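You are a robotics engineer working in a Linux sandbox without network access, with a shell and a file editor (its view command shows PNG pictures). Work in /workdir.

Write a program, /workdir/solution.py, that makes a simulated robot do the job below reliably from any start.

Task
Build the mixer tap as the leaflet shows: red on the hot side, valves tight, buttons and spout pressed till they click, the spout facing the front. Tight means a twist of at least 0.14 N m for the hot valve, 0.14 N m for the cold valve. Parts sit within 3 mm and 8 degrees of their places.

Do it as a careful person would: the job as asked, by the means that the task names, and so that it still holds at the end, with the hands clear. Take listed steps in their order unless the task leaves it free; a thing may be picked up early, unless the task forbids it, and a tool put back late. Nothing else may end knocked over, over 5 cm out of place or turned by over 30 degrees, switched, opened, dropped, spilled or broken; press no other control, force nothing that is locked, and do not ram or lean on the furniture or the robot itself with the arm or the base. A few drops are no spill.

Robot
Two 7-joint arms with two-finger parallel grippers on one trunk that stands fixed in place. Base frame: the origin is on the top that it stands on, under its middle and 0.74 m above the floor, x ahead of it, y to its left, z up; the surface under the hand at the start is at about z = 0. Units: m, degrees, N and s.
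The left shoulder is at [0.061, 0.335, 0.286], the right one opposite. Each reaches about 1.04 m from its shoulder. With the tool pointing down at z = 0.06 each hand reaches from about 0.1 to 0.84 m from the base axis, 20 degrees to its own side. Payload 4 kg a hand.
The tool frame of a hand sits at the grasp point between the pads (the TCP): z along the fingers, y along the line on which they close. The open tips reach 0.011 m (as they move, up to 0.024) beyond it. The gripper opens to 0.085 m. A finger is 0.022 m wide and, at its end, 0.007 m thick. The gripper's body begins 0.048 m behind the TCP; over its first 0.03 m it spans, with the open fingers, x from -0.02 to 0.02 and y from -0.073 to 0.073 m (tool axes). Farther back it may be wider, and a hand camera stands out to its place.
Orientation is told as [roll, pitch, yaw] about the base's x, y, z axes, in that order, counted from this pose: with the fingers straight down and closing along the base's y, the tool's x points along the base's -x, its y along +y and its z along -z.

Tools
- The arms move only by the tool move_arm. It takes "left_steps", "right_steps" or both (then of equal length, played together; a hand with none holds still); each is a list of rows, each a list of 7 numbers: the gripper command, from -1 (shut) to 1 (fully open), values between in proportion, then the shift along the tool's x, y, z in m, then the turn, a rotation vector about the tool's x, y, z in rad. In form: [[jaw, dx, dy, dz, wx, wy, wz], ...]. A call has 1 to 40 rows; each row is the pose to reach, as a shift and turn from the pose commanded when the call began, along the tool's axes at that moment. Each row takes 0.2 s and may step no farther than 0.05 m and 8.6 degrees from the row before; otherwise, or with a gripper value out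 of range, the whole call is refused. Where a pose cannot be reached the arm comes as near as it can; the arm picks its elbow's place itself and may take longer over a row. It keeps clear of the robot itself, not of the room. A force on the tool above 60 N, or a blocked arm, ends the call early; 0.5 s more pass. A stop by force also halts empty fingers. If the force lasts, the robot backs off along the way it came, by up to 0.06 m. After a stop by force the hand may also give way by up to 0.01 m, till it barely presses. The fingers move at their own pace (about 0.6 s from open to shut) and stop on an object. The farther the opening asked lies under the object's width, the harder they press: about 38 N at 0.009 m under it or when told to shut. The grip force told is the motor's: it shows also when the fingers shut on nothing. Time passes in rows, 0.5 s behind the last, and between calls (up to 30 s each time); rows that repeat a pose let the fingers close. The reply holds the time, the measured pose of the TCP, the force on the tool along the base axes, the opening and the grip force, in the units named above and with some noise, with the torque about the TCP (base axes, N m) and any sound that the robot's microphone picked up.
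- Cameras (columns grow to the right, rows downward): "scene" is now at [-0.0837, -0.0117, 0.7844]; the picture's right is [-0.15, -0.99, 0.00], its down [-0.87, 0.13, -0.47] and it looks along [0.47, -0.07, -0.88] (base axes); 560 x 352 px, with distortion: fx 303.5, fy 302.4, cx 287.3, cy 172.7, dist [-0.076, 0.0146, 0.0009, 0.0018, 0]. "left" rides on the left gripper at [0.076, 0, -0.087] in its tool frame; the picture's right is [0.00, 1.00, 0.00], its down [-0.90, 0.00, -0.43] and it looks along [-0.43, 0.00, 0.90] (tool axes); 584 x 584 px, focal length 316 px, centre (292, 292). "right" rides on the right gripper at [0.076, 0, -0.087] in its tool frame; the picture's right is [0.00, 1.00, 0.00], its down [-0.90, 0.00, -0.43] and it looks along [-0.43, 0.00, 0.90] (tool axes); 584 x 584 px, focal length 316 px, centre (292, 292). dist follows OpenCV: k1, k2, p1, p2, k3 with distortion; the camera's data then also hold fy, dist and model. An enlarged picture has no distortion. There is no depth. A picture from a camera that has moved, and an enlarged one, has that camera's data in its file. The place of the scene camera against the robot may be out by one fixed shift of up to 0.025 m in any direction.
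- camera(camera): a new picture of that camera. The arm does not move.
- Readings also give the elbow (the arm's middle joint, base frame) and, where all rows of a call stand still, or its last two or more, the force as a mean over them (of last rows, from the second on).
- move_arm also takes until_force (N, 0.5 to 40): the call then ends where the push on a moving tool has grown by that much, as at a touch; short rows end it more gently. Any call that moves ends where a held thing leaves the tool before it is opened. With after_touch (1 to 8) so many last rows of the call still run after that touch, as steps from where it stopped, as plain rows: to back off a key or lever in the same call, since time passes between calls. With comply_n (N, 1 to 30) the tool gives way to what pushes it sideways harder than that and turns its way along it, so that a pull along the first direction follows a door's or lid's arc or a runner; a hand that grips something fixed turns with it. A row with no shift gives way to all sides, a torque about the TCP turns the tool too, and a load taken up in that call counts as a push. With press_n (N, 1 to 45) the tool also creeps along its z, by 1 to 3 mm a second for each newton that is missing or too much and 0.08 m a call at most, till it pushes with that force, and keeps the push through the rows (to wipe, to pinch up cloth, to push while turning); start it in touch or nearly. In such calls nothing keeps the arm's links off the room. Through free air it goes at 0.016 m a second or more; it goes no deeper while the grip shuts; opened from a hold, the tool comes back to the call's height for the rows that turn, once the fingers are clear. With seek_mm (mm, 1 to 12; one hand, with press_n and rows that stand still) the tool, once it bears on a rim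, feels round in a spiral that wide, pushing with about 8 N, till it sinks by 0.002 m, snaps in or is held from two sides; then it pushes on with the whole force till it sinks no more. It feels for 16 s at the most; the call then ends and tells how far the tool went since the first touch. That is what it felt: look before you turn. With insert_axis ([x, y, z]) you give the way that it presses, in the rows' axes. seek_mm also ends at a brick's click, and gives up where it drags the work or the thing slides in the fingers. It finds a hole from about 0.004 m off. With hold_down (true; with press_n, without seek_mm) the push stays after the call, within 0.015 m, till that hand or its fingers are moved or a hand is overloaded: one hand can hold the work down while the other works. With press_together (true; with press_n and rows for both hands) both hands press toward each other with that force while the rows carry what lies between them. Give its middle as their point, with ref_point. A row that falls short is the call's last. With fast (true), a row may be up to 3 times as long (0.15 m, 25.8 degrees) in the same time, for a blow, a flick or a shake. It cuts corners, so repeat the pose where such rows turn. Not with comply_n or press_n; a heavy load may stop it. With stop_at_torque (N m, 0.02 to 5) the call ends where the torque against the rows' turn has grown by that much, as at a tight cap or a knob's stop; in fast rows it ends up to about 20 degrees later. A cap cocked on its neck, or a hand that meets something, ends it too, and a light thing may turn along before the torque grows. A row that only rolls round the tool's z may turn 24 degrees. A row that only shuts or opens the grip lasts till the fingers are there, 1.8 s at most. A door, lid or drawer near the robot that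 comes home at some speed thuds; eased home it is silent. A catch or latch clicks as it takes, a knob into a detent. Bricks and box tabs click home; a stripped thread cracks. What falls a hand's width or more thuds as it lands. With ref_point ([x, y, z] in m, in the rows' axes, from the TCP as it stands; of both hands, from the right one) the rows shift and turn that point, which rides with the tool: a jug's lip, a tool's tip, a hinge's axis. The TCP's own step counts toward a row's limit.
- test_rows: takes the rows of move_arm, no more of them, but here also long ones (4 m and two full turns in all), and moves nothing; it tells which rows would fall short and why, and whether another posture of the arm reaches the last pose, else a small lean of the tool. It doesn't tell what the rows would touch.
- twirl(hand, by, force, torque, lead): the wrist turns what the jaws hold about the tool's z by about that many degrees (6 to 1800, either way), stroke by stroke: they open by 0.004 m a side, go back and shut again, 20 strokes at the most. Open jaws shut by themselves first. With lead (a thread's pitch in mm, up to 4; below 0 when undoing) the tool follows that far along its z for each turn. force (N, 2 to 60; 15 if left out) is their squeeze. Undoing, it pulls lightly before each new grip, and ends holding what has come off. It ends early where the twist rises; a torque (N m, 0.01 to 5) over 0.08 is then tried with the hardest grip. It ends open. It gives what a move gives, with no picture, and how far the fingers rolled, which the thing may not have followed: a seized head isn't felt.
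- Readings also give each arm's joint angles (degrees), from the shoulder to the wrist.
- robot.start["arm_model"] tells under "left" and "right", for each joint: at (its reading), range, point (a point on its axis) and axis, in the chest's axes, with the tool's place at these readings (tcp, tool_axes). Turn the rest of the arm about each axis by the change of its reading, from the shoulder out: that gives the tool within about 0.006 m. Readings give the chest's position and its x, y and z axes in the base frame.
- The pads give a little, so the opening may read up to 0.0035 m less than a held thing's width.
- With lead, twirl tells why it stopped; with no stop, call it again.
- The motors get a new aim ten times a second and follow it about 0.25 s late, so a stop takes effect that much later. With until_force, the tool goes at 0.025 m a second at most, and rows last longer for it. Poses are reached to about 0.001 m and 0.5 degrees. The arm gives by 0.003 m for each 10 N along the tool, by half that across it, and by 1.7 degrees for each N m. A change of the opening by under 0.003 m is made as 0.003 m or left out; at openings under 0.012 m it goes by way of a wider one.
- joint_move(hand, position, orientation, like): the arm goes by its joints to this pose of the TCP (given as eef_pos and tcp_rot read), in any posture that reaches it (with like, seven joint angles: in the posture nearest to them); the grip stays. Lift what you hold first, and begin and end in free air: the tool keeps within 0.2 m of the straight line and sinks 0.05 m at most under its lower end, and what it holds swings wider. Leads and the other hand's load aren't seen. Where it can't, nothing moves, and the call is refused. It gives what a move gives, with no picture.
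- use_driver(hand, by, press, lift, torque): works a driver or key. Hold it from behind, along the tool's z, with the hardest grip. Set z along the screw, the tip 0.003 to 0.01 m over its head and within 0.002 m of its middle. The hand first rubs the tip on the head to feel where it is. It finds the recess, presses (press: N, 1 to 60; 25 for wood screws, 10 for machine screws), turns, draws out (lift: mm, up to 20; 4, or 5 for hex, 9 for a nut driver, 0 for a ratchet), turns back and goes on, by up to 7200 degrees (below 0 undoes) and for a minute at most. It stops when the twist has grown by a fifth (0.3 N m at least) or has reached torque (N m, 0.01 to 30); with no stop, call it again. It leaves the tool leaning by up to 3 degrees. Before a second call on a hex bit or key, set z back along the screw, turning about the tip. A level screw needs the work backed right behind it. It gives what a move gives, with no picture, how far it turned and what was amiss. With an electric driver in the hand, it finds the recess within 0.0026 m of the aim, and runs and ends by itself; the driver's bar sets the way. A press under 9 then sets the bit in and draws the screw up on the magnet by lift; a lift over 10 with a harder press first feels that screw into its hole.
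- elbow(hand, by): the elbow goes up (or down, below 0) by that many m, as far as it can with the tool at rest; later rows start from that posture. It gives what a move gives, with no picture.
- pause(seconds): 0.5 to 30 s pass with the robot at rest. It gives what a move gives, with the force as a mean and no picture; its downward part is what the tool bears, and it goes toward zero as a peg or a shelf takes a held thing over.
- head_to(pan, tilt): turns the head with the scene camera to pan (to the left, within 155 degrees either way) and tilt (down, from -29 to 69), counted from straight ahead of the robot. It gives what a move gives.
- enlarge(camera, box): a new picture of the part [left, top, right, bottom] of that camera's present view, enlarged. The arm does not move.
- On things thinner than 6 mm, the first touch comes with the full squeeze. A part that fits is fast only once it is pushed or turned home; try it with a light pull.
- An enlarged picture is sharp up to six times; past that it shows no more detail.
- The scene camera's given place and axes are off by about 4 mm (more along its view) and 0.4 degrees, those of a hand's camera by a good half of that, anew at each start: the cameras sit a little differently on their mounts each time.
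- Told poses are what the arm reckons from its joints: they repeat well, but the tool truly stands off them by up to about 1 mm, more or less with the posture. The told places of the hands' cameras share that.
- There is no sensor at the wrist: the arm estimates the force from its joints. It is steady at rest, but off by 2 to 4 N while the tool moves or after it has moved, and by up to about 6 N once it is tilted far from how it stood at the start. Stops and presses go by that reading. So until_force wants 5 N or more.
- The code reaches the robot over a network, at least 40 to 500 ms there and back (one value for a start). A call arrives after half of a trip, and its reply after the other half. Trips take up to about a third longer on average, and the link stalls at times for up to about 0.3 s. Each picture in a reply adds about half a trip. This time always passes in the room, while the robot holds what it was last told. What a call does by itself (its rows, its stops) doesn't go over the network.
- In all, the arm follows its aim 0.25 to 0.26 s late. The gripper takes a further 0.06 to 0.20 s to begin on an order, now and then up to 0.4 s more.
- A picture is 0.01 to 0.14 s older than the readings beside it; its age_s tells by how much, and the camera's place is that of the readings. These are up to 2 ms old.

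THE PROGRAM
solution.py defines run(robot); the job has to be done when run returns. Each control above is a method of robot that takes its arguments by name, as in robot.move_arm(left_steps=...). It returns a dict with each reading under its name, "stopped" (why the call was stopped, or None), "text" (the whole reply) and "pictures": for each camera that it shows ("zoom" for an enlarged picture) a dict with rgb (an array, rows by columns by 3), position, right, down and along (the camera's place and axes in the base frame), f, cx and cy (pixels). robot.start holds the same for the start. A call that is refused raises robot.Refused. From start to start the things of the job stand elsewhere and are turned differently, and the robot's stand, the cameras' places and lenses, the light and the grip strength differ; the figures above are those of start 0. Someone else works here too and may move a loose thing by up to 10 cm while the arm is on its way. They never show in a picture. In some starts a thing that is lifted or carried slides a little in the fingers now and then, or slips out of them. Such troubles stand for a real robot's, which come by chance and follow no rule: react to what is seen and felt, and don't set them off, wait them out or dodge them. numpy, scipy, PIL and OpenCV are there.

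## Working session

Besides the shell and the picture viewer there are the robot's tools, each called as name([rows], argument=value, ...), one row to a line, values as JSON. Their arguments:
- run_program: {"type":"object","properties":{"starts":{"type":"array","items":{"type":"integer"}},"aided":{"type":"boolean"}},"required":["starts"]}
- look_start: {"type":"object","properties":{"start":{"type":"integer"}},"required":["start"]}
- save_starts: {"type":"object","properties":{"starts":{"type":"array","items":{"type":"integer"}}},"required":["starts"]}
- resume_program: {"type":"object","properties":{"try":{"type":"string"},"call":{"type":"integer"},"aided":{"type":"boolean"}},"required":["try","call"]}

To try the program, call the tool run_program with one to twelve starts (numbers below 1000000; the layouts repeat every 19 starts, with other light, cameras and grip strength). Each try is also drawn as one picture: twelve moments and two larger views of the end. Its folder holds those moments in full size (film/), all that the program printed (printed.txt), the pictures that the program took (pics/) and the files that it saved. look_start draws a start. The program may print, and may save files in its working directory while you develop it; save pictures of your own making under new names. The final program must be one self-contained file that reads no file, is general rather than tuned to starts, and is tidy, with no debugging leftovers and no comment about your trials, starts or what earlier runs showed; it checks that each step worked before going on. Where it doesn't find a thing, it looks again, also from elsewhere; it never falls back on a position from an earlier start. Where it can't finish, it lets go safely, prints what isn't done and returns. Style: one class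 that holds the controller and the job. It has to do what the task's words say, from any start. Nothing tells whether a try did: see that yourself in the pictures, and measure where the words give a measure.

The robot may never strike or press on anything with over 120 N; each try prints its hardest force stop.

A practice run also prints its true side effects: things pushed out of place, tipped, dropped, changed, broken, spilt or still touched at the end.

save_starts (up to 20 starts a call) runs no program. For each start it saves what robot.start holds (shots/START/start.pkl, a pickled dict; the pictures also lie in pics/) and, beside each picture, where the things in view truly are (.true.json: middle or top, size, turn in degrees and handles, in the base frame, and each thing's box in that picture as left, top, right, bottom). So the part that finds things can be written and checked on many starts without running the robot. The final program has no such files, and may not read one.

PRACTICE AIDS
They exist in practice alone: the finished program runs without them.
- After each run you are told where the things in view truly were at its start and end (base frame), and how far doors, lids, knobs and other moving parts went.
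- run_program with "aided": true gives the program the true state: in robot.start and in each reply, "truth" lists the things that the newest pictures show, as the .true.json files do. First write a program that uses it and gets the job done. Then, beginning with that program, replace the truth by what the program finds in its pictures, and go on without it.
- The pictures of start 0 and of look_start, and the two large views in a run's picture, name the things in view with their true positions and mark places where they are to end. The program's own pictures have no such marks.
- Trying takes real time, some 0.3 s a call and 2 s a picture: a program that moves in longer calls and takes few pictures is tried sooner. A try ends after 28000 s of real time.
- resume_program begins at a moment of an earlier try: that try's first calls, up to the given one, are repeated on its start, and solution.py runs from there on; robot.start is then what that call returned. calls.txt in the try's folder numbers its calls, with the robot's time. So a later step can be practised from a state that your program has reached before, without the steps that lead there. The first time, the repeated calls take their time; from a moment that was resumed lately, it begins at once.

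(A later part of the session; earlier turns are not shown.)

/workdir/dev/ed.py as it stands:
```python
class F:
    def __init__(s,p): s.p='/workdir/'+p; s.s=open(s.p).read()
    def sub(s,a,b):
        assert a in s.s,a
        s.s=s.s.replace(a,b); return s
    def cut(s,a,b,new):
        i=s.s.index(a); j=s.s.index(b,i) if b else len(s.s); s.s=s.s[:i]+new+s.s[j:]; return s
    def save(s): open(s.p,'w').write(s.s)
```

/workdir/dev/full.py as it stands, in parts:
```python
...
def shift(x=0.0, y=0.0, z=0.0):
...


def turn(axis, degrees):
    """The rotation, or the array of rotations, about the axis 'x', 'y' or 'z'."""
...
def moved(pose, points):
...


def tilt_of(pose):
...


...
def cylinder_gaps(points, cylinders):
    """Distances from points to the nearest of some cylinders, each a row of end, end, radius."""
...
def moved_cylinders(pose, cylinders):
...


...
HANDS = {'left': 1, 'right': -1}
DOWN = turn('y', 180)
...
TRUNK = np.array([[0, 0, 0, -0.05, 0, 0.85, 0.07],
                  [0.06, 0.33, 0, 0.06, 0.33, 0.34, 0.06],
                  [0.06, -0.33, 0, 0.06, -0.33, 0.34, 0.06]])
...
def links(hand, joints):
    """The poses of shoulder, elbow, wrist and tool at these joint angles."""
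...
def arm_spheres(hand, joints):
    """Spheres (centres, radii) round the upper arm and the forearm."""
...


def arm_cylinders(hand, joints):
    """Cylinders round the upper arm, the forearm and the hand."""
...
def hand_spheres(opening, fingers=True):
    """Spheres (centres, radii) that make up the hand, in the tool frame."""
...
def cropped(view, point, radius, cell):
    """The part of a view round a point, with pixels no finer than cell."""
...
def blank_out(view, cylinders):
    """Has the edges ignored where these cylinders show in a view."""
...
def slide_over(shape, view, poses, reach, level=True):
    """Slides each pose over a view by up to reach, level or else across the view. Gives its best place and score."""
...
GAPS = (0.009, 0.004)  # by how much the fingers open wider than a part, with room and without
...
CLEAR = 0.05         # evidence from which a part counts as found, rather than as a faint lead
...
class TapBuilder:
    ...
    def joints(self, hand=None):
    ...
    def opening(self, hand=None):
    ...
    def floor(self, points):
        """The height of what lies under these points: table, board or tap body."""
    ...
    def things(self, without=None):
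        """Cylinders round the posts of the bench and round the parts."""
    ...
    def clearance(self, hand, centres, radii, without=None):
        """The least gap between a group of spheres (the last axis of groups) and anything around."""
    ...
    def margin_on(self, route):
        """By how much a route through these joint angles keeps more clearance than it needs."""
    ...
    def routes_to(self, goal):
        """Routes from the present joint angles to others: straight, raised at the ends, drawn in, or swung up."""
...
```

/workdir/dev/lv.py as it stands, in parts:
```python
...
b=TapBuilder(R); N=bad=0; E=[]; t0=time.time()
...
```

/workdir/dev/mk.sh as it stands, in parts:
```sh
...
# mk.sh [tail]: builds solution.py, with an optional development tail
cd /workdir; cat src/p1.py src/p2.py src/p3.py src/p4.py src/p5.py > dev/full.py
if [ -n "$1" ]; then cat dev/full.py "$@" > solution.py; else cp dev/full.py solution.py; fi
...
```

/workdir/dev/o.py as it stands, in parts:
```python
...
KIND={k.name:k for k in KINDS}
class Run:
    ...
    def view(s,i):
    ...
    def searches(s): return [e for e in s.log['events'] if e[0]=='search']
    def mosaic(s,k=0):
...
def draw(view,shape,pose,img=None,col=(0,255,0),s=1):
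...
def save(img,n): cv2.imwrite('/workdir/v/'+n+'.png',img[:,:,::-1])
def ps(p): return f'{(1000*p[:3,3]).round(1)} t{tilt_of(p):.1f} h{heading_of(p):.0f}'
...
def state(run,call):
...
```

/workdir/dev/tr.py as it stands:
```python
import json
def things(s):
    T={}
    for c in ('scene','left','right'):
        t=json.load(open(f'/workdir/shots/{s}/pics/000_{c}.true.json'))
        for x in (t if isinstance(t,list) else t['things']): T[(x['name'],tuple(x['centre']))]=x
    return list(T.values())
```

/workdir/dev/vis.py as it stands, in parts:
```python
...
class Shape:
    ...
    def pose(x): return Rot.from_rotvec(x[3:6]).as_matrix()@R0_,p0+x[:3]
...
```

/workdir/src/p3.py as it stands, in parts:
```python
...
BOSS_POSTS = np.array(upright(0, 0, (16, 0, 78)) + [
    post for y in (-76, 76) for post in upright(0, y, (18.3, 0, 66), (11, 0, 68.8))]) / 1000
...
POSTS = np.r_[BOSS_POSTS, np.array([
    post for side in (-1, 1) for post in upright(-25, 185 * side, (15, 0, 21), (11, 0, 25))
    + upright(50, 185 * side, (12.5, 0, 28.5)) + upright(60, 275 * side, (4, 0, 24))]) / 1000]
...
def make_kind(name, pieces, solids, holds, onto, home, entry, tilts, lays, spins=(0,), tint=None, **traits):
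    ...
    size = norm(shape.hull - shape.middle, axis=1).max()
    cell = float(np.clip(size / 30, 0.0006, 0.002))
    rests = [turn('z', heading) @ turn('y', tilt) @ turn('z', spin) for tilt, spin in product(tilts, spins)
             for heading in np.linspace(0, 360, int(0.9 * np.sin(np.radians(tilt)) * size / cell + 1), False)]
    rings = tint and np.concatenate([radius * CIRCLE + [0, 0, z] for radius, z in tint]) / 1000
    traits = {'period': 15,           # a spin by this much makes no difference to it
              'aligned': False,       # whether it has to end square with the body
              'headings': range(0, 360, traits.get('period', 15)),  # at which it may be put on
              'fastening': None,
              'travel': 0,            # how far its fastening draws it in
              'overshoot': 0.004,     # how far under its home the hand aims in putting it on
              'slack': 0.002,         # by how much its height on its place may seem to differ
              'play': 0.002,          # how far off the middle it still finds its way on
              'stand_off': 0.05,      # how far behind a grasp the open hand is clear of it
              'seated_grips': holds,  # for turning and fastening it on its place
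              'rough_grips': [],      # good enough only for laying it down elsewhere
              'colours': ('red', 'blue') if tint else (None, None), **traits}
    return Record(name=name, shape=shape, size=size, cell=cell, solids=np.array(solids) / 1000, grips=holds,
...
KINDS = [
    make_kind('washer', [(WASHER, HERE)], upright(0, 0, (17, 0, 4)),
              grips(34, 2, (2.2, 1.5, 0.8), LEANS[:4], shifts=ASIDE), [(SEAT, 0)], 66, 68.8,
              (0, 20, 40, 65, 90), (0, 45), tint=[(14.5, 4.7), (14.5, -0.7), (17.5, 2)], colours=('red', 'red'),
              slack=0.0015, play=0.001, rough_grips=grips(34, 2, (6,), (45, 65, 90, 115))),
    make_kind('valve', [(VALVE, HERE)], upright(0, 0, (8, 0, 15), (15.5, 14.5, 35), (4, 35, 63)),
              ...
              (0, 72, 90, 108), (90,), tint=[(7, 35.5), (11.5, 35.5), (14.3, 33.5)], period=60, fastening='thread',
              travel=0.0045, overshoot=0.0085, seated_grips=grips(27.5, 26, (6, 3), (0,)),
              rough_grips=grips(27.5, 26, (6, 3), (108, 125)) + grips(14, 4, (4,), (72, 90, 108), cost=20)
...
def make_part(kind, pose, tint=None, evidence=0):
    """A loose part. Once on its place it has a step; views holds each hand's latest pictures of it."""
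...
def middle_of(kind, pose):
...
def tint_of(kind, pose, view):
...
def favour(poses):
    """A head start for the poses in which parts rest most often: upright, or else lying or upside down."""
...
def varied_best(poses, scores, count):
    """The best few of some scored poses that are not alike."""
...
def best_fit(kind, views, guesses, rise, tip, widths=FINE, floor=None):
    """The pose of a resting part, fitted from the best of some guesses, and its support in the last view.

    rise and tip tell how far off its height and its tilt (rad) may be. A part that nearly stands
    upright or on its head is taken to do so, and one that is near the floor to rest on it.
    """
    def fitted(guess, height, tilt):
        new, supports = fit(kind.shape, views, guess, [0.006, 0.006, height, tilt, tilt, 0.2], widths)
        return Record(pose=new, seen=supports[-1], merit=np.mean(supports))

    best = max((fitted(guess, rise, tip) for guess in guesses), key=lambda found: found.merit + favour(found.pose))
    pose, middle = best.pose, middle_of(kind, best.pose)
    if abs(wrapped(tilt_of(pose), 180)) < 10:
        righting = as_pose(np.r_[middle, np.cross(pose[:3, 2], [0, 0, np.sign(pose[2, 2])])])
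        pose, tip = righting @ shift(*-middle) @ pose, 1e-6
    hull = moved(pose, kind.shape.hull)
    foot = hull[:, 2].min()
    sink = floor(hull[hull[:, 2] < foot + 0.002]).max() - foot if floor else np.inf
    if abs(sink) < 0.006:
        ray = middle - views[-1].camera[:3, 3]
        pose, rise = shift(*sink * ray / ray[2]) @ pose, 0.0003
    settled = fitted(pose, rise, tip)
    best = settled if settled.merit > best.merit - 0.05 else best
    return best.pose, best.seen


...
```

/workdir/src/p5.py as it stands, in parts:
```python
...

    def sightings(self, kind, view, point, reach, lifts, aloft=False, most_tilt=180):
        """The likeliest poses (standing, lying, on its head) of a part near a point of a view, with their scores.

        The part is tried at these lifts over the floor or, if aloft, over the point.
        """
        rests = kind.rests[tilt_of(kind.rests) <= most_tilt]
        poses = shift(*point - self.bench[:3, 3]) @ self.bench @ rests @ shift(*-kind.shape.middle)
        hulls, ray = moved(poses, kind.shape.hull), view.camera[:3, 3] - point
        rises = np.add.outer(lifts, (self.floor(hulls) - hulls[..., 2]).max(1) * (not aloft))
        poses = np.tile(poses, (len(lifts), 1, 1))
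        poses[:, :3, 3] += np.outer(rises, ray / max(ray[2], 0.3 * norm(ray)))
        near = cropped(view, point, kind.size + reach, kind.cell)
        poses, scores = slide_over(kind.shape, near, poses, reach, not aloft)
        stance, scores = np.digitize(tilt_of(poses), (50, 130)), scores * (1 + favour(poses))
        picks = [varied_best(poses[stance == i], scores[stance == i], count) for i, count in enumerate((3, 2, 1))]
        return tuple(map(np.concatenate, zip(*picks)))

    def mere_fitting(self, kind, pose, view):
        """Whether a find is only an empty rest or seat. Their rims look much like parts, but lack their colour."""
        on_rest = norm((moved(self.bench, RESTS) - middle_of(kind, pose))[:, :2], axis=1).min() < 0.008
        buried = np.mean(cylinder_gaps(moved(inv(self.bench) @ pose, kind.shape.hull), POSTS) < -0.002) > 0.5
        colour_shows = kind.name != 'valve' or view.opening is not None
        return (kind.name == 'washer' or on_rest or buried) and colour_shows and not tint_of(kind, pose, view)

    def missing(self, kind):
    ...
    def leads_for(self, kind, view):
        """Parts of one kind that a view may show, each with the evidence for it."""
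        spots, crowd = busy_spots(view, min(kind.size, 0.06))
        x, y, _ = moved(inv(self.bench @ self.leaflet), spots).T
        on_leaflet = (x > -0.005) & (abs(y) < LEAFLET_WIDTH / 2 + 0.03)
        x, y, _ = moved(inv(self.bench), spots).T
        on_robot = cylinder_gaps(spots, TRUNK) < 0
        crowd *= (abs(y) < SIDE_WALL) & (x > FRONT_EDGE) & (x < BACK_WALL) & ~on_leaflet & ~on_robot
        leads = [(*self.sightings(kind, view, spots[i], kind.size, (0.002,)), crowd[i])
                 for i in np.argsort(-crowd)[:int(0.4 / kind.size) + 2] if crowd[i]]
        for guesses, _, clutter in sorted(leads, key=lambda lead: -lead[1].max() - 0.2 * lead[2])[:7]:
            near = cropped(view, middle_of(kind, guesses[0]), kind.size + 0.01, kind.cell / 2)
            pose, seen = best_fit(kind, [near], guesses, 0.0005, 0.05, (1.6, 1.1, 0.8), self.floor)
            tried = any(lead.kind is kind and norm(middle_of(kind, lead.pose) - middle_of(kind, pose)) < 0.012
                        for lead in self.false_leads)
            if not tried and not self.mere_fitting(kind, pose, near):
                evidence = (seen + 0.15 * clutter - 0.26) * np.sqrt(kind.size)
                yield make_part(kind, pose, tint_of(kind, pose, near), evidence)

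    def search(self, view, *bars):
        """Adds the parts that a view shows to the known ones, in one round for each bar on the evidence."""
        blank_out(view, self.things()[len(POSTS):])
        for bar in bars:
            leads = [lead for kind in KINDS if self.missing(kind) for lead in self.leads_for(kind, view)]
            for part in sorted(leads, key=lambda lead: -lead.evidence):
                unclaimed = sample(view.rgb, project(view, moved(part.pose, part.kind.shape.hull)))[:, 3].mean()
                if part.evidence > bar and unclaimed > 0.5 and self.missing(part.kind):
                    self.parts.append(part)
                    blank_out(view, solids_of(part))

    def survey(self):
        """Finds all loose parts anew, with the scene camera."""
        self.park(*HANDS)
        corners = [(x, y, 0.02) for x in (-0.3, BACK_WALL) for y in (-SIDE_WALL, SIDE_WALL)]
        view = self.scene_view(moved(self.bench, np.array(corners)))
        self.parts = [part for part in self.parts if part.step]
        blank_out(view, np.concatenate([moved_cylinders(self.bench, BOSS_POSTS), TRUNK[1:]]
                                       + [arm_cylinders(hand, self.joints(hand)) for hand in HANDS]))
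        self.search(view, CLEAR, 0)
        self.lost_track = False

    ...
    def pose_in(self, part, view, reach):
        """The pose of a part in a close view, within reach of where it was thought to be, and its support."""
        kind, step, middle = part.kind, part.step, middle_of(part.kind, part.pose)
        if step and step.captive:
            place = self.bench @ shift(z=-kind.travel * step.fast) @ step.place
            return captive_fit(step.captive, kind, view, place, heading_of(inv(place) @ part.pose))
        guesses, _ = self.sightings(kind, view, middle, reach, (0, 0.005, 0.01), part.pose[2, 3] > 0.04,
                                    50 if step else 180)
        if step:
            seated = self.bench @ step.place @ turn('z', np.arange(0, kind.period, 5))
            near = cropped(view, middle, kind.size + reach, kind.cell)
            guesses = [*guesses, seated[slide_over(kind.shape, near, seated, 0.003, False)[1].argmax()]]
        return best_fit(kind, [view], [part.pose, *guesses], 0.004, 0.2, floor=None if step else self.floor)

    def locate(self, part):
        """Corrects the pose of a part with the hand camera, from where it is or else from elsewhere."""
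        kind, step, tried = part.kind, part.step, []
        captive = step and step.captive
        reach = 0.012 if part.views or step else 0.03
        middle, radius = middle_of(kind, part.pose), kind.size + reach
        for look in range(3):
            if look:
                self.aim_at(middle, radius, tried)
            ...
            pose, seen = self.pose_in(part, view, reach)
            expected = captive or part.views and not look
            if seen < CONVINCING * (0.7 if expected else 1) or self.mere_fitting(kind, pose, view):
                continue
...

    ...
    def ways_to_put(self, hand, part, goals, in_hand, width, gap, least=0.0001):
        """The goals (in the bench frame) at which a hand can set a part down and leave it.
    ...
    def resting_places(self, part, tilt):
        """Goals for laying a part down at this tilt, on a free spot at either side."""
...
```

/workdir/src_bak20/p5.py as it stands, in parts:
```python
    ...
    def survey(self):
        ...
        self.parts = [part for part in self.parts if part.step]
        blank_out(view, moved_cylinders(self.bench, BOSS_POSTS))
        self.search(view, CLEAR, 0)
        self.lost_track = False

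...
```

View /workdir/v/a.png

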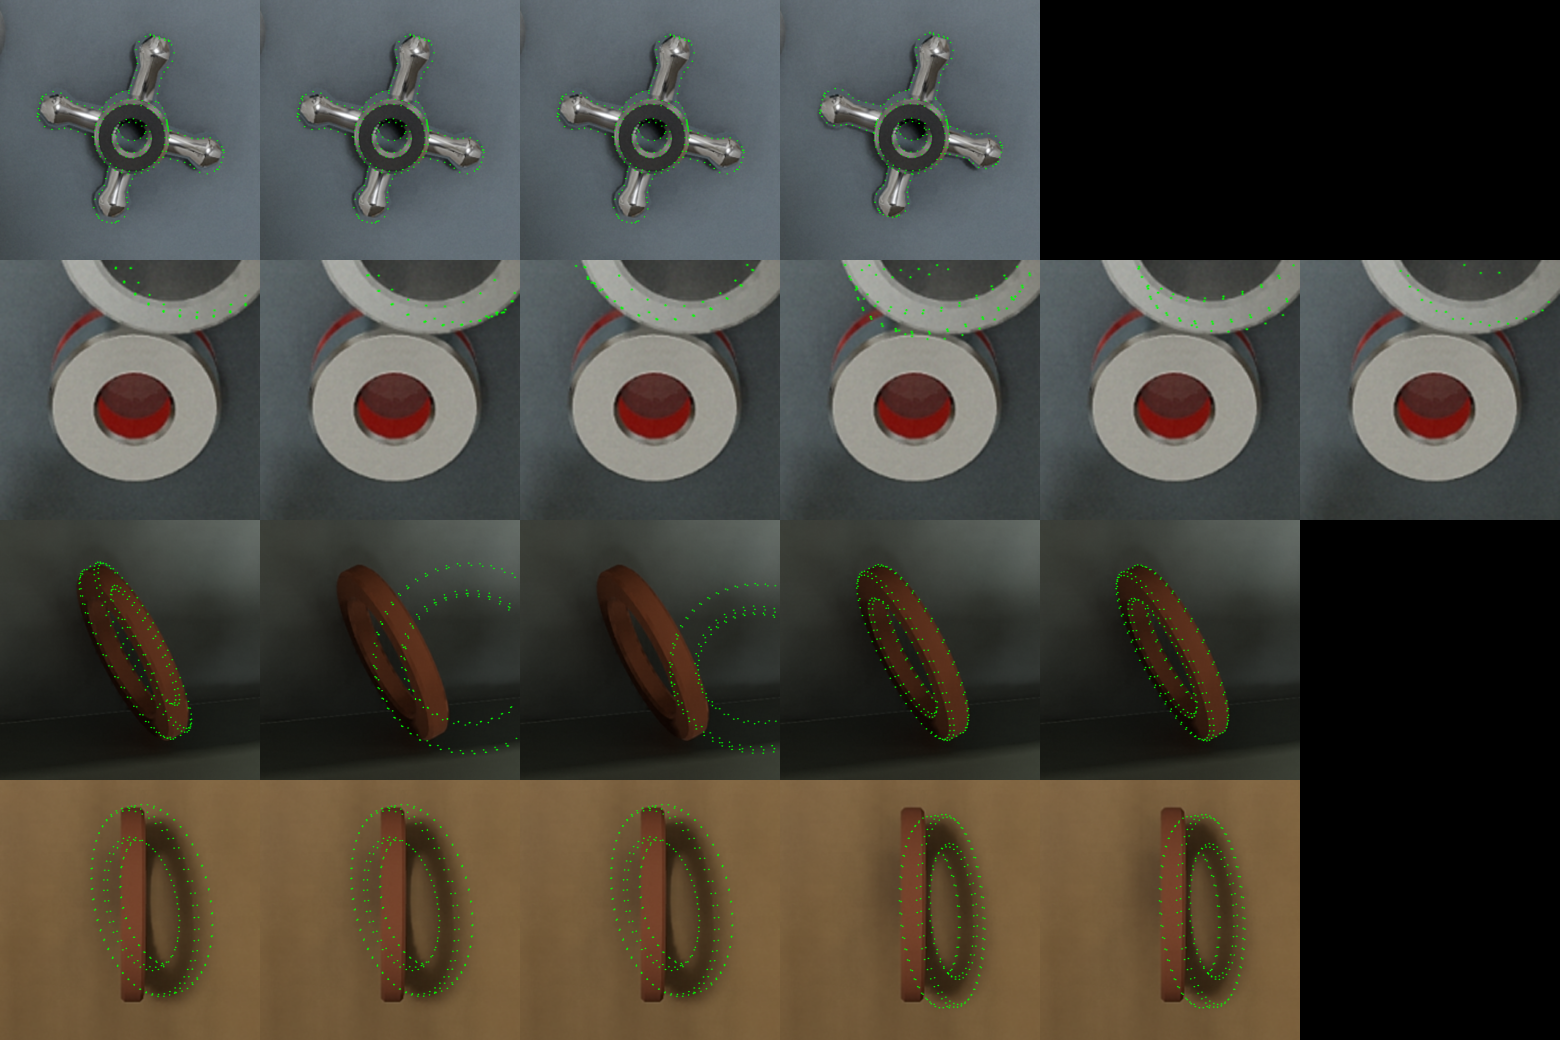

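```bash
cd /workdir/dev; export OPENBLAS_NUM_THREADS=1; cat > e1.py <<'E'
from ed import F
f=F('src/p3.py')
f.sub('''        pose, rise = shift(*sink * ray / ray[2]) @ pose, 0.0003
''','''        pose, rise = shift(*sink * ray / ray[2]) @ pose, 0.0003 + 0.006 * tip
''')
f.save()
f=F('src/p5.py')
f.cut('    def sightings(','    def mere_fitting','''    def sightings(self, kind, view, point, reach, lifts, part=None):
        """The likeliest poses (standing, lying, on its head) of a part near a point of a view, with their scores.

        It is tried at these lifts over the floor or, if it is known to lie higher, over the point.
        """
        seated, aloft = part and part.step, bool(part and point[2] - part.kind.size > 0.04 or part and part.step)
        rests = kind.rests[tilt_of(kind.rests) < 50] if seated else kind.rests
        poses = shift(*point - self.bench[:3, 3]) @ self.bench @ rests @ shift(*-kind.shape.middle)
        hulls, ray = moved(poses, kind.shape.hull), view.camera[:3, 3] - point
        rises = np.add.outer(lifts, (self.floor(hulls) - hulls[..., 2]).max(1) * (not aloft))
        poses = np.tile(poses, (len(lifts), 1, 1))
        poses[:, :3, 3] += np.outer(rises, ray / max(ray[2], 0.3 * norm(ray)))
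        near = cropped(view, point, kind.size + reach, kind.cell)
        if part and not seated and not kind.racked:
            blank_out(near, moved_cylinders(self.bench, POSTS))
        poses, scores = slide_over(kind.shape, near, poses, reach, not aloft)
        stance, scores = np.digitize(tilt_of(poses), (50, 130)), scores * (1 + favour(poses))
        picks = [varied_best(poses[stance == i], scores[stance == i], count) for i, count in enumerate((3, 2, 1))]
        return tuple(map(np.concatenate, zip(*picks)))

'''.replace("bool(part and point[2] - part.kind.size > 0.04 or part and part.step)","bool(part and part.pose[2, 3] > 0.04)"))
f.sub('''        guesses, _ = self.sightings(kind, view, middle, reach, (0, 0.005, 0.01), part.pose[2, 3] > 0.04,
                                    50 if step else 180)
''','''        guesses, _ = self.sightings(kind, view, middle, reach, (0, 0.005, 0.01), part)
''')
f.sub('''            guesses = [*guesses, seated[slide_over(kind.shape, near, seated, 0.003, False)[1].argmax()]]
''','''            guesses = [*guesses, seated[slide_over(kind.shape, near, seated, 0.003, False)[1].argmax()]]
        else:
            guesses = [*guesses, part.pose @ shift(*kind.shape.middle) @ turn('x', 180) @ shift(*-kind.shape.middle)]
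''')
f.sub('''        blank_out(view, self.things()[len(POSTS):])
        for bar in bars:
''','''        blank_out(view, self.things()[len(POSTS):])
        for bar in bars:
            if not any(kind.racked and self.missing(kind) for kind in KINDS):
                blank_out(view, self.things()[:len(POSTS)])
''')
f.save()
f=F('src/p3.py')
f.sub("""              'fastening': None,
""","""              'racked': False,        # whether it comes on a rest
              'fastening': None,
""")
f.sub("slack=0.0015, play=0.001, rough","racked=True, slack=0.0015, play=0.001, rough")
f.sub("travel=0.0045, overshoot=0.0085,","racked=True, travel=0.0045, overshoot=0.0085,")
f.save()
E
python3 e1.py; (python3 lv.py '020*,023*' 0 > /tmp/l0 & python3 lv.py '020*,023*' 1 > /tmp/l1; wait); cat /tmp/l0 /tmp/l1 | grep -v 'washer true 90'; cat > a2.py <<'E'
# replays the first survey after each loss of a part
import sys; A=sys.argv[1:]; sys.argv=sys.argv[:1]
exec(open('/workdir/dev/o.py').read())
for d in sorted(sum((glob.glob('/workdir/runs/'+g) for g in A[0].split(',')),[]))[int(A[1])::2]:
    n=d.split('/')[-1]; r=Run(n); calls=sorted(int(f.split('state')[-1][:-4]) for f in glob.glob(d+'/state*.pkl')); seen=set()
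    for k,e in enumerate(r.searches()):
        m=r.V[e[1]-1]; c=[c for c in calls if c<=m['call']]
        if m['name']!='scene' or not c or not m['truth']: continue
        key=str([np.round(t['centre'],2).tolist() for t in m['truth']])
        if key in seen: continue
        seen.add(key); b=state(n,c[-1]); v=r.mosaic(k)
        for h in HANDS: b.readings[h+'_joint angles']=b.rest_joints[h]
        b.parts=[make_part(KIND[nm],p) for nm,p in e[4]]
        for p in b.parts: p.step=1
        b.false_leads=[]; b.park=lambda *a:0; b.scene_view=lambda p:v; t0=time.time(); b.survey(); out=[]; new=[p for p in b.parts if not p.step]
        for p in new:
            mid=middle_of(p.kind,p.pose); T=[t for t in m['truth'] if p.kind.name==t['name'].split()[-1]]; t=min(T,key=lambda t:norm(mid-t['centre'])) if T else None
            if not t or norm(mid-t['centre'])>0.025: out.append(f'FALSE {p.kind.name} {(1000*moved(inv(b.bench),mid)[0]).round()} {p.evidence:.3f}')
            elif p.evidence<CLEAR: out.append(f'faint {p.kind.name} t{t["tilt"]} {p.evidence:.3f}')
        for t in m['truth']:
            nm=t['name'].split()[-1]
            if nm in KIND and not any(p.kind.name==nm and norm(middle_of(p.kind,p.pose)-t['centre'])<0.025 for p in b.parts): out.append(f'MISS {nm} t{t["tilt"]} {(1000*moved(inv(b.bench),np.array(t["centre"]))[0]).round()}')
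        print(n,k,len(new),'%.0fs'%(time.time()-t0),out,flush=True)
E
(python3 a2.py '023*' 0 > /tmp/l0 & python3 a2.py '023*' 1 > /tmp/l1; wait); cat /tmp/l0 /tmp/l1
```

```text
023_start5 51 valve true 93 got 9 seen 0.82 [-27.3  -2.2  -5.9]
023_start5 53 valve true 93 got 92 seen 0.69 [-2.5  4.3  3. ]
023_start5 122 handle true 180 got 0 seen 0.59 [-0.   0.5  0. ]
023_start5 139 handle true 180 got 0 seen 0.60 [-0.4  0.7  0. ]
023_start5 143 handle true 180 got 0 seen 0.56 [-0.4  1.1  0. ]
023_start5 147 handle true 180 got 0 seen 0.55 [-0.   0.7  0. ]
023_start5 151 handle true 180 got 0 seen 0.58 [-0.4  1.1  0. ]
023_start5 154 handle true 180 got 1 seen 0.61 [-0.1  0.4 -0. ]
023_start5 158 handle true 180 got 0 seen 0.56 [-0.7  1.2  0. ]
023_start7 57 valve true 83 got 90 seen 0.51 [-5.9 -3.1 14.2]
N 181 bad 30 time 0.38
   washer False 19 [0.63 0.74 0.08 0.  ] [1.24 1.35 0.11 0.  ]
   washer True 5 [0.71 0.52 0.41 0.33] [1.17 1.11 1.41 1.45]
   valve False 10 [0.52 0.71 0.31 0.16] [0.85 1.32 2.16 1.61]
   valve True 7 [0.46 0.83 0.49 1.84] [1.41 1.33 0.92 4.55]
   cover False 4 [0.79 0.74 1.38 2.16] [1.77 1.33 2.57 5.01]
   cover True 49 [0.74 0.87 0.51 0.71] [3.13 1.86 1.89 4.68]
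   handle False 1 [0.02 0.77 0.02 0.  ] [0.02 0.77 0.02 0.  ]
   handle True 26 [0.5  0.89 0.31 0.24] [2.16 2.1  1.23 1.2 ]
   button False 4 [0.59 0.79 0.07 0.  ] [1.09 1.   0.08 0.  ]
   button True 25 [0.52 0.31 0.02 0.  ] [0.96 0.66 0.05 0.02]
   ring False 1 [0.29 0.36 0.02 0.  ] [0.29 0.36 0.02 0.  ]
020_start5 129 handle true 180 got 0 seen 0.62 [-0.9  1.   0. ]
020_start5 205 handle true 180 got 0 seen 0.62 [-0.8  0.8  0. ]
020_start5 264 handle true 180 got 0 seen 0.61 [-0.9  0.9 -0. ]
023_start18 258 handle true 180 got 0 seen 0.62 [ 0.9 -0.1  0. ]
023_start4 144 button true 180 got 0 seen 0.65 [ 1.5  0.5 -0.1]
023_start4 145 button true 180 got 0 seen 0.63 [ 1.8  0.5 -0.1]
N 153 bad 13 time 0.44
   washer False 16 [0.84 0.6  0.08 0.  ] [1.97 0.99 0.11 0.  ]
   washer True 12 [0.63 0.67 0.22 0.14] [1.53 1.38 0.61 0.37]
   valve False 12 [0.77 0.58 0.11 0.  ] [2.05 1.09 0.13 0.  ]
   valve True 23 [0.61 0.6  0.75 2.37] [1.99 1.57 1.37 4.63]
   cover False 7 [0.81 0.76 0.56 0.35] [1.63 1.14 1.24 1.26]
   cover True 18 [0.69 0.68 0.43 1.33] [1.53 1.84 1.01 7.08]
   handle False 4 [0.48 0.75 0.02 0.  ] [0.74 1.01 0.04 0.  ]
   handle True 21 [0.7  0.61 0.05 0.22] [1.43 1.14 0.41 1.39]
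   button False 4 [0.5  0.42 0.08 0.  ] [1.11 0.83 0.09 0.  ]
   button True 22 [0.53 0.76 0.02 0.  ] [1.21 2.31 0.05 0.05]
   ring False 1 [0.07 0.22 0.04 0.  ] [0.07 0.22 0.04 0.  ]
023_start17 1 12 12s []
023_start17 2 3 3s []
023_start17 3 3 2s []
023_start35 1 7 13s ['faint button t0 0.049', 'faint handle t0 0.046', 'faint cover t90 0.029']
023_start35 9 7 14s ['faint button t0 0.048', 'faint handle t0 0.046', 'faint cover t90 0.032']
023_start5 1 10 8s ['faint button t0 0.049']
023_start5 2 10 11s ['faint button t0 0.048']
023_start5 3 5 6s ['faint button t0 0.048']
023_start5 4 5 8s ['faint button t0 0.048']
023_start7 1 9 10s ['faint button t0 0.049']
023_start7 2 6 10s ['faint handle t0 0.050']
023_start7 3 5 8s ['faint button t0 0.050']
023_start7 4 3 3s ['faint button t0 0.027']
023_start7 17 3 3s ['FALSE button [397. 326.  11.] 0.018', 'MISS button t0 [  26. -107.   44.]']
023_start18 1 10 14s ['faint button t0 0.044', 'faint handle t33 0.029']
023_start18 5 6 8s ['faint button t0 0.033']
023_start18 6 6 8s ['faint button t0 0.048']
023_start18 7 6 9s ['faint button t0 0.048']
023_start18 9 5 9s ['faint button t0 0.049']
023_start18 23 4 4s ['faint button t0 0.048']
023_start4 1 12 14s ['faint handle t0 0.045', 'FALSE cover [-45. 352.  38.] 0.027', 'MISS cover t16 [ -73. -360.   29.]']
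023_start4 2 8 12s ['faint handle t0 0.046', 'FALSE cover [-47. 347.  48.] 0.024', 'MISS cover t16 [ -72. -360.   29.]']
023_start4 4 7 8s ['faint handle t0 0.046']
023_start4 11 4 3s ['faint button t180 0.038']
023_start4 21 4 3s []
023_start4 22 4 3s []
023_start4 23 4 3s []
023_start6 1 11 10s ['faint button t0 0.046', 'faint washer t90 0.027']
023_start88 1 12 10s []
023_start88 2 7 7s ['faint cover t90 0.035']
```

```bash
cd /workdir/dev; export OPENBLAS_NUM_THREADS=1; cat > a1.py <<'E'
exec(open('/workdir/dev/o.py').read())
n='023_start4'; r=Run(n); c=sorted(int(f.split('state')[-1][:-4]) for f in glob.glob(r.d+'/state*.pkl'))[0]; b=state(n,c); v=r.mosaic(1)
for h in HANDS: b.readings[h+'_joint angles']=b.rest_joints[h]
b.parts=[];b.false_leads=[]; b.park=lambda *a:0; b.scene_view=lambda p:v; b.survey()
img=(v.rgb[...,:3]*(0.6+0.4*v.rgb[...,3:])).astype(np.uint8); img=cv2.resize(img,None,fx=.6,fy=.6,interpolation=cv2.INTER_AREA)
i=144; e=[e for e in r.log['events'] if e[0]=='locate' and e[1]<=i][-1]; k=KIND[e[2]]; mid=middle_of(k,e[3]); w=cropped(r.view(i),mid,k.size+0.03,k.cell/3)
P,s=best_fit(k,[w],[e[3]],0.004,0.2,floor=b.floor); F=P@shift(*k.shape.middle)@turn('x',180)@shift(*-k.shape.middle)
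Q,s2=best_fit(k,[w],[F],0.004,0.2,floor=b.floor); print(s,s2,ps(P),ps(Q))
u=cropped(w,middle_of(k,P),k.size*1.2,k.cell/3); H=img.shape[0]//2
side=np.vstack([cv2.resize(draw(u,k.shape,p,s=2),(H,H)) for p in (P,Q)])
save(np.hstack([img[:2*H],side]),'a')
E
python3 a1.py
```

```text
0.6485683403768967 0.6267815313637002 [340.5 171.5  11.9] t0.0 h-0 [338.4 171.4  24. ] t180.0 h28
```

View /workdir/v/a.png

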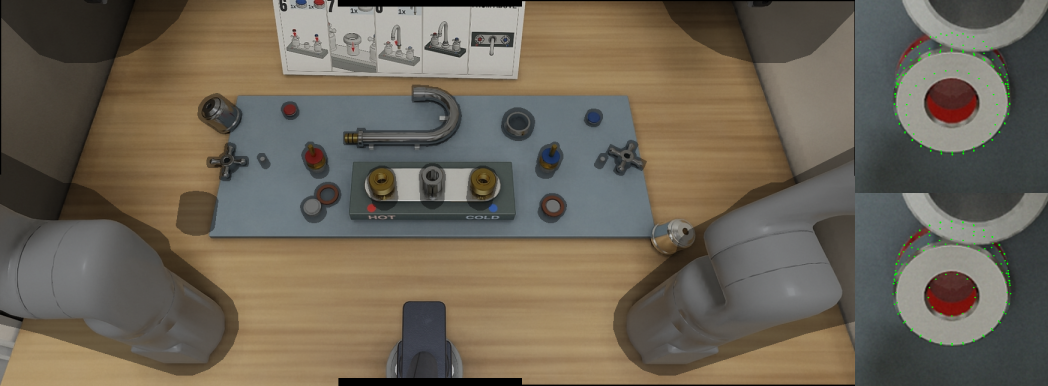

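```bash
cd /workdir/dev; export OPENBLAS_NUM_THREADS=1; cat > e1.py <<'E'
from ed import F
f=F('src/p3.py')
f.sub('''    best = max((fitted(guess, rise, tip) for guess in guesses), key=lambda found: found.merit + favour(found.pose))
''','''    def standing(found):
        colourless = kind.tint is not None and tilt_of(found.pose) < 50 and not tint_of(kind, found.pose, views[-1])
        return found.merit + favour(found.pose) - 0.1 * colourless

    best = max((fitted(guess, rise, tip) for guess in guesses), key=standing)
''')
f.save()
f=F('src/p5.py')
f.sub('''        on_robot = cylinder_gaps(spots, TRUNK) < 0
''','''        limbs = np.concatenate([TRUNK[1:], *(arm_cylinders(hand, self.joints(hand))[:2] for hand in HANDS)])
        hidden = cylinder_gaps(np.linspace(view.camera[:3, 3], spots, 60), limbs).min(0) < -0.005
        on_robot = hidden | (cylinder_gaps(spots, TRUNK) < 0)
''')
f.sub('''        blank_out(view, np.concatenate([moved_cylinders(self.bench, BOSS_POSTS), TRUNK[1:]]
                                       + [arm_cylinders(hand, self.joints(hand)) for hand in HANDS]))
''','''        blank_out(view, moved_cylinders(self.bench, BOSS_POSTS))
''')
f.sub('''            expected = captive or part.views and not look
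''','''            expected = captive or (tint_of(kind, pose, view) if look else part.views)
''')
f.save()
E
python3 e1.py; (python3 lv.py '023*' 0 > /tmp/l0 & python3 lv.py '023*' 1 > /tmp/l1; wait); cat /tmp/l0 /tmp/l1 | grep -v 'washer true 90' | grep -v '^  '; (python3 a2.py '023*' 0 > /tmp/l0 & python3 a2.py '023*' 1 > /tmp/l1; wait); cat /tmp/l0 /tmp/l1 | grep 'FALSE\|MISS\|cover'
```

```text
023_start5 53 valve true 93 got 92 seen 0.69 [-2.5  4.3  3. ]
023_start5 122 handle true 180 got 0 seen 0.59 [-0.   0.5  0. ]
023_start5 139 handle true 180 got 0 seen 0.60 [-0.4  0.7  0. ]
023_start5 143 handle true 180 got 0 seen 0.56 [-0.4  1.1  0. ]
023_start5 147 handle true 180 got 0 seen 0.55 [-0.   0.7  0. ]
023_start5 151 handle true 180 got 0 seen 0.58 [-0.4  1.1  0. ]
023_start5 154 handle true 180 got 1 seen 0.61 [-0.1  0.4 -0. ]
023_start5 158 handle true 180 got 0 seen 0.56 [-0.7  1.2  0. ]
023_start7 57 valve true 83 got 90 seen 0.51 [-5.9 -3.1 14.2]
N 112 bad 9 time 0.32
023_start18 258 handle true 180 got 0 seen 0.62 [ 0.9 -0.1  0. ]
N 90 bad 8 time 0.3
023_start35 9 7 10s ['faint button t0 0.048', 'faint handle t0 0.046', 'faint cover t90 0.032']
023_start7 17 3 3s ['FALSE button [ 398. -578.   11.] 0.020', 'MISS button t0 [  26. -107.   44.]']
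023_start88 2 7 6s ['faint cover t90 0.035']
```

```bash
cd /workdir/dev; export OPENBLAS_NUM_THREADS=1; (python3 sv.py '02[013]*' 0 > /tmp/l0 & python3 sv.py '02[013]*' 1 > /tmp/l1; wait); cat /tmp/l0 /tmp/l1 | cut -c1-150
```

```text
020_start10 12 least [(0.043, 'handle'), (0.051, 'button')] []
020_start14 12 least [(0.038, 'handle'), (0.049, 'button')] []
020_start17 12 least [(0.052, 'button'), (0.058, 'button')] []
020_start2 12 least [(0.022, 'handle'), (0.05, 'button')] []
020_start4 12 least [(0.044, 'handle'), (0.048, 'button')] []
020_start6 12 least [(0.05, 'button'), (0.057, 'handle')] []
021_start19 12 least [(0.018, 'handle'), (0.048, 'button')] []
021_start24 12 least [(0.048, 'button'), (0.06, 'button')] []
021_start26 12 least [(0.033, 'handle'), (0.049, 'button')] []
021_start28 12 least [(0.044, 'button'), (0.053, 'handle')] []
021_start31 12 least [(0.046, 'button'), (0.06, 'button')] []
021_start36 12 least [(0.047, 'button'), (0.051, 'handle')] []
023_start17 12 least [(0.052, 'button'), (0.061, 'button')] []
023_start35 12 least [(0.05, 'button'), (0.061, 'handle')] []
023_start5 12 least [(0.048, 'button'), (0.059, 'button')] []
023_start7 12 least [(0.05, 'button'), (0.056, 'handle')] []
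020_start13 12 least [(0.032, 'handle'), (0.05, 'button')] []
020_start15 12 least [(0.056, 'button'), (0.057, 'button')] ['FALSE handle [ 118. -226.   21.] ev 0.014']
020_start18 12 least [(0.032, 'handle'), (0.049, 'button')] []
020_start3 12 least [(0.049, 'button'), (0.049, 'handle')] []
020_start5 12 least [(0.047, 'button'), (0.059, 'button')] []
020_start7 12 least [(0.049, 'button'), (0.057, 'handle')] []
021_start20 12 least [(0.051, 'button'), (0.06, 'button')] []
021_start25 12 least [(0.047, 'button'), (0.058, 'button')] []
021_start27 12 least [(0.05, 'button'), (0.059, 'handle')] []
021_start30 12 least [(0.048, 'button'), (0.062, 'button')] []
021_start35 12 least [(0.048, 'button'), (0.06, 'cover')] []
021_start37 12 least [(0.026, 'handle'), (0.051, 'button')] []
023_start18 12 least [(0.032, 'handle'), (0.048, 'button')] []
023_start4 12 least [(0.046, 'handle'), (0.052, 'button')] []
023_start6 12 least [(0.051, 'button'), (0.059, 'button')] []
023_start88 12 least [(0.051, 'button'), (0.059, 'button')] []
```

```bash
cd /workdir/dev; export OPENBLAS_NUM_THREADS=1; grep -h -A1 'no free way' ../runs/02[13]*/log.txt | grep dump | cut -c1-90; cat > a3.py <<'E'
exec(open('/workdir/dev/o.py').read())
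def why(b,route):
    path=np.concatenate([np.linspace(a,c,int(abs(c-a).max()/3)+2) for a,c in zip(route,route[1:])]); tools=links(b.hand,path)[3]
    c,r=hand_spheres(b.opening()); g1=b.clearance(b.hand,moved(tools,c),r,b.held and b.held.part); g2=b.clearance(b.hand,*arm_spheres(b.hand,path))
    i=g1.argmin(); return f'hand {1000*g1[0]:.0f}/{1000*g1.min():.0f}@{i}of{len(path)} {(1000*tools[i,:3,3]).round()} /{1000*g1[-1]:.0f} arm {1000*g2[0]:.0f}/{1000*g2.min():.0f}@{g2.argmin()}/{1000*g2[-1]:.0f}'
for n,c in (('023_start35',259),('023_start35',260),('023_start35',371),('023_start5',161)):
    b=state(n,c); st=[s for s in b.steps if not s.done][0]; h=b.held
    goals=st.goals if c!=371 else b.resting_places(h.part,90)
    ends,hov,J,S=b.ways_to_put(b.hand,h.part,goals,h.in_hand,b.opening(),GAPS[0],-0.004)
    print(n,c,b.hand,b.joints().round(),len(J))
    for i in np.argsort(abs(J-b.joints()).max(1)+S)[:16:5]:
        R=list(b.routes_to(J[i])); t0=time.time(); m=[b.margin_on(x) for x in R]; k=int(np.argmax(m)); print('   ',J[i].round(),round(S[i]),'best route',k,round(1000*m[k]),why(b,R[k]),'%.0f ms each'%(1000*(time.time()-t0)/len(R)))
E
python3 a3.py
```

```text
[ 583.5 c222 cpu27] dump 9 travel < reach < park < survey < part_for < fetch < install < i
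[ 583.5 c222 cpu28] dump 9 travel < reach < park < survey < part_for < fetch < install < i
[ 583.5 c222 cpu30] dump 9 travel < reach < park < survey < part_for < fetch < install < i
[ 583.5 c222 cpu32] dump 9 travel < reach < park < survey < part_for < fetch < install < i
[ 583.5 c222 cpu34] dump 9 travel < reach < park < survey < part_for < fetch < install < i
[ 583.5 c222 cpu35] dump 9 travel < reach < park < survey < part_for < fetch < install < i
[ 583.5 c222 cpu37] dump 9 travel < reach < park < survey < part_for < fetch < install < i
[ 583.5 c222 cpu39] dump 9 travel < reach < park < survey < part_for < fetch < install < i
[ 583.5 c222 cpu41] dump 9 travel < reach < park < survey < part_for < fetch < install < i
[ 583.5 c222 cpu42] dump 9 travel < reach < park < survey < part_for < fetch < install < i
[ 583.5 c222 cpu44] dump 9 travel < reach < park < survey < part_for < fetch < install < i
[ 583.5 c222 cpu45] dump 9 travel < reach < park < survey < part_for < fetch < install < i
[ 583.5 c222 cpu47] dump 9 travel < reach < park < survey < part_for < fetch < install < i
[ 583.5 c222 cpu49] dump 5 travel < reach < park < clear_hands < attempt
[ 583.5 c222 cpu50] dump 5 travel < reach < park < clear_hands < attempt
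[ 583.5 c222 cpu52] dump 5 travel < reach < park < clear_hands < attempt
[ 583.5 c222 cpu53] dump 5 travel < reach < park < clear_hands < attempt
[ 677.2 c259 cpu54] dump 7 travel < carry_to < insert < insert < install < install < attem
[ 689.8 c260 cpu63] dump 7 travel < carry_to < insert < insert < install < install < attem
[ 754.6 c286 cpu77] dump 7 travel < carry_to < insert < insert < install < install < attem
[ 768.6 c287 cpu83] dump 7 travel < carry_to < insert < insert < install < install < attem
[ 956.1 c371 cpu133] dump 8 travel < carry_to < set_down < set_down < fetch < install < in
[1230.5 c470 cpu216] dump 6 travel < take < fetch < install < install < attempt
[1230.5 c470 cpu219] dump 6 travel < take < fetch < install < install < attempt
[1437.6 c577 cpu276] dump 7 travel < carry_to < insert < insert < install < install < atte
[ 244.2 c161 cpu36] dump 7 travel < carry_to < insert < insert < install < install < attem
[1201.2 c609 cpu141] dump 7 travel < nudge < take < fetch < install < install < attempt
023_start35 259 right [ 67.  61. -20.  62.  38.  32.  74.] 8
    [-14.  54.   0. 133. 118. -77.   6.] 14 best route 3 -19 hand 30/0@4of49 [369. 407.  88.] /41 arm 14/-12@4/55 35 ms each
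    [  7.  55.  18. 120. 123. -96.   3.] 22 best route 1 -12 hand 30/7@4of49 [353. 422.  80.] /41 arm 14/-12@5/55 31 ms each
023_start35 260 right [ 66.  56. -24.  58.  36.  41.  78.] 8
    [-14.  54.   0. 133. 118. -77.   6.] 14 best route 1 -40 hand 5/-36@4of47 [376. 406. 144.] /41 arm 13/-16@4/55 30 ms each
    [  7.  55.  18. 120. 123. -96.   3.] 22 best route 0 -37 hand 5/-33@4of47 [359. 424. 142.] /41 arm 13/-20@6/55 33 ms each
023_start35 371 left [-24.  39.   0. 118.   4.  60.  29.] 19
    [ -8.  25.   0. 116.  18.  73.  45.] 0 best route 0 13 hand 38/38@0of7 [236. 432.  73.] /76 arm 13/13@0/64 4 ms each
    [ 31.  36.  57. 116.  -3.  69.  77.] 13 best route 0 13 hand 38/38@0of20 [236. 432.  73.] /76 arm 13/13@0/57 5 ms each
    [ 63.  48.  87. 130. -15.  48. 126.] 23 best route 0 13 hand 38/38@0of34 [236. 432.  73.] /96 arm 13/13@0/54 7 ms each
    [  70.   55.  -18.   57. -145.  -37.   -5.] 41 best route 17 -57 hand 38/-52@49of56 [ 411. -417.  184.] /7 arm 13/-13@49/6 34 ms each
023_start5 161 right [  2.  28.  30. 135. -62.  30. -53.] 3
    [  14.   57.   18.  111.  115. -100.   -6.] 19 best route 15 -41 hand 47/-26@31of84 [ 536. -493.  275.] /74 arm 37/26@10/56 25 ms each
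```

```bash
cd /workdir/dev; export OPENBLAS_NUM_THREADS=1; cat > a3.py <<'E'
exec(open('/workdir/dev/o.py').read())
for n,c in (('023_start5',387),('023_start5',419),('023_start17',506)):
    b=state(n,c); st=[s for s in b.steps if not s.done][0]; h=b.held; p=h.part; k=p.kind
    print(n,c,b.hand,'tool in part',ps(inv(h.in_hand)@DOWN))
    for tilt in k.lays:
        goals=b.resting_places(p,tilt); ends=b.bench@goals@inv(h.in_hand); cs,r=hand_spheres(b.opening()+GAPS[-1])
        g=b.clearance(b.hand,moved(ends,cs),r,p); lean=tilt_of(ends@DOWN)
        e2=b.ways_to_put(b.hand,p,goals,h.in_hand,b.opening(),GAPS[-1],-0.004)[0]
        print('  lay',tilt,'best clearance',round(1000*g.max(),1),'least lean',lean.min().round(),'n>-4mm',(g>-0.004).sum(),'reachable',len(e2), np.unique((1000*goals[:,:2,3]/40).round()*40,axis=0).tolist()[:4])
E
python3 a3.py
```

```text
023_start5 387 left tool in part [ 0.1 11.  -3.2] t114.7 h-91
  lay 0 best clearance -182.5 least lean 115.0 n>-4mm 0 reachable 0 [[0.0, -400.0], [0.0, 400.0]]
  lay 35 best clearance -147.4 least lean 110.0 n>-4mm 0 reachable 0 [[0.0, -400.0], [0.0, -360.0], [0.0, 360.0], [0.0, 400.0]]
  lay 50 best clearance -117.1 least lean 105.0 n>-4mm 0 reachable 0 [[0.0, -400.0], [0.0, -360.0], [0.0, 360.0], [0.0, 400.0]]
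  lay 65 best clearance -82.0 least lean 100.0 n>-4mm 0 reachable 0 [[0.0, -400.0], [0.0, -360.0], [0.0, 360.0], [0.0, 400.0]]
  lay 75 best clearance -56.8 least lean 96.0 n>-4mm 0 reachable 0 [[0.0, -400.0], [0.0, -360.0], [0.0, 360.0], [0.0, 400.0]]
023_start5 419 left tool in part [ 0.4 11.1 -3.4] t114.5 h-92
  lay 0 best clearance -181.8 least lean 114.0 n>-4mm 0 reachable 0 [[0.0, -400.0], [0.0, 400.0]]
  lay 35 best clearance -145.7 least lean 109.0 n>-4mm 0 reachable 0 [[0.0, -400.0], [0.0, -360.0], [0.0, 360.0], [0.0, 400.0]]
  lay 50 best clearance -115.3 least lean 105.0 n>-4mm 0 reachable 0 [[0.0, -400.0], [0.0, -360.0], [0.0, 360.0], [0.0, 400.0]]
  lay 65 best clearance -80.1 least lean 99.0 n>-4mm 0 reachable 0 [[0.0, -400.0], [0.0, -360.0], [0.0, 360.0], [0.0, 400.0]]
  lay 75 best clearance -54.9 least lean 95.0 n>-4mm 0 reachable 0 [[0.0, -400.0], [0.0, -360.0], [0.0, 360.0], [0.0, 400.0]]
023_start17 506 right tool in part [ -2.9  -5.3 -13.9] t179.0 h83
  lay 0 best clearance -373.9 least lean 179.0 n>-4mm 0 reachable 0 [[0.0, -400.0], [0.0, 400.0]]
  lay 35 best clearance -309.0 least lean 145.0 n>-4mm 0 reachable 0 [[0.0, -400.0], [0.0, -360.0], [0.0, 360.0], [0.0, 400.0]]
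  lay 50 best clearance -249.6 least lean 130.0 n>-4mm 0 reachable 0 [[0.0, -400.0], [0.0, -360.0], [0.0, 360.0], [0.0, 400.0]]
  lay 90 best clearance -55.8 least lean 90.0 n>-4mm 0 reachable 0 [[0.0, -400.0], [0.0, -360.0], [0.0, 360.0], [0.0, 400.0]]
```

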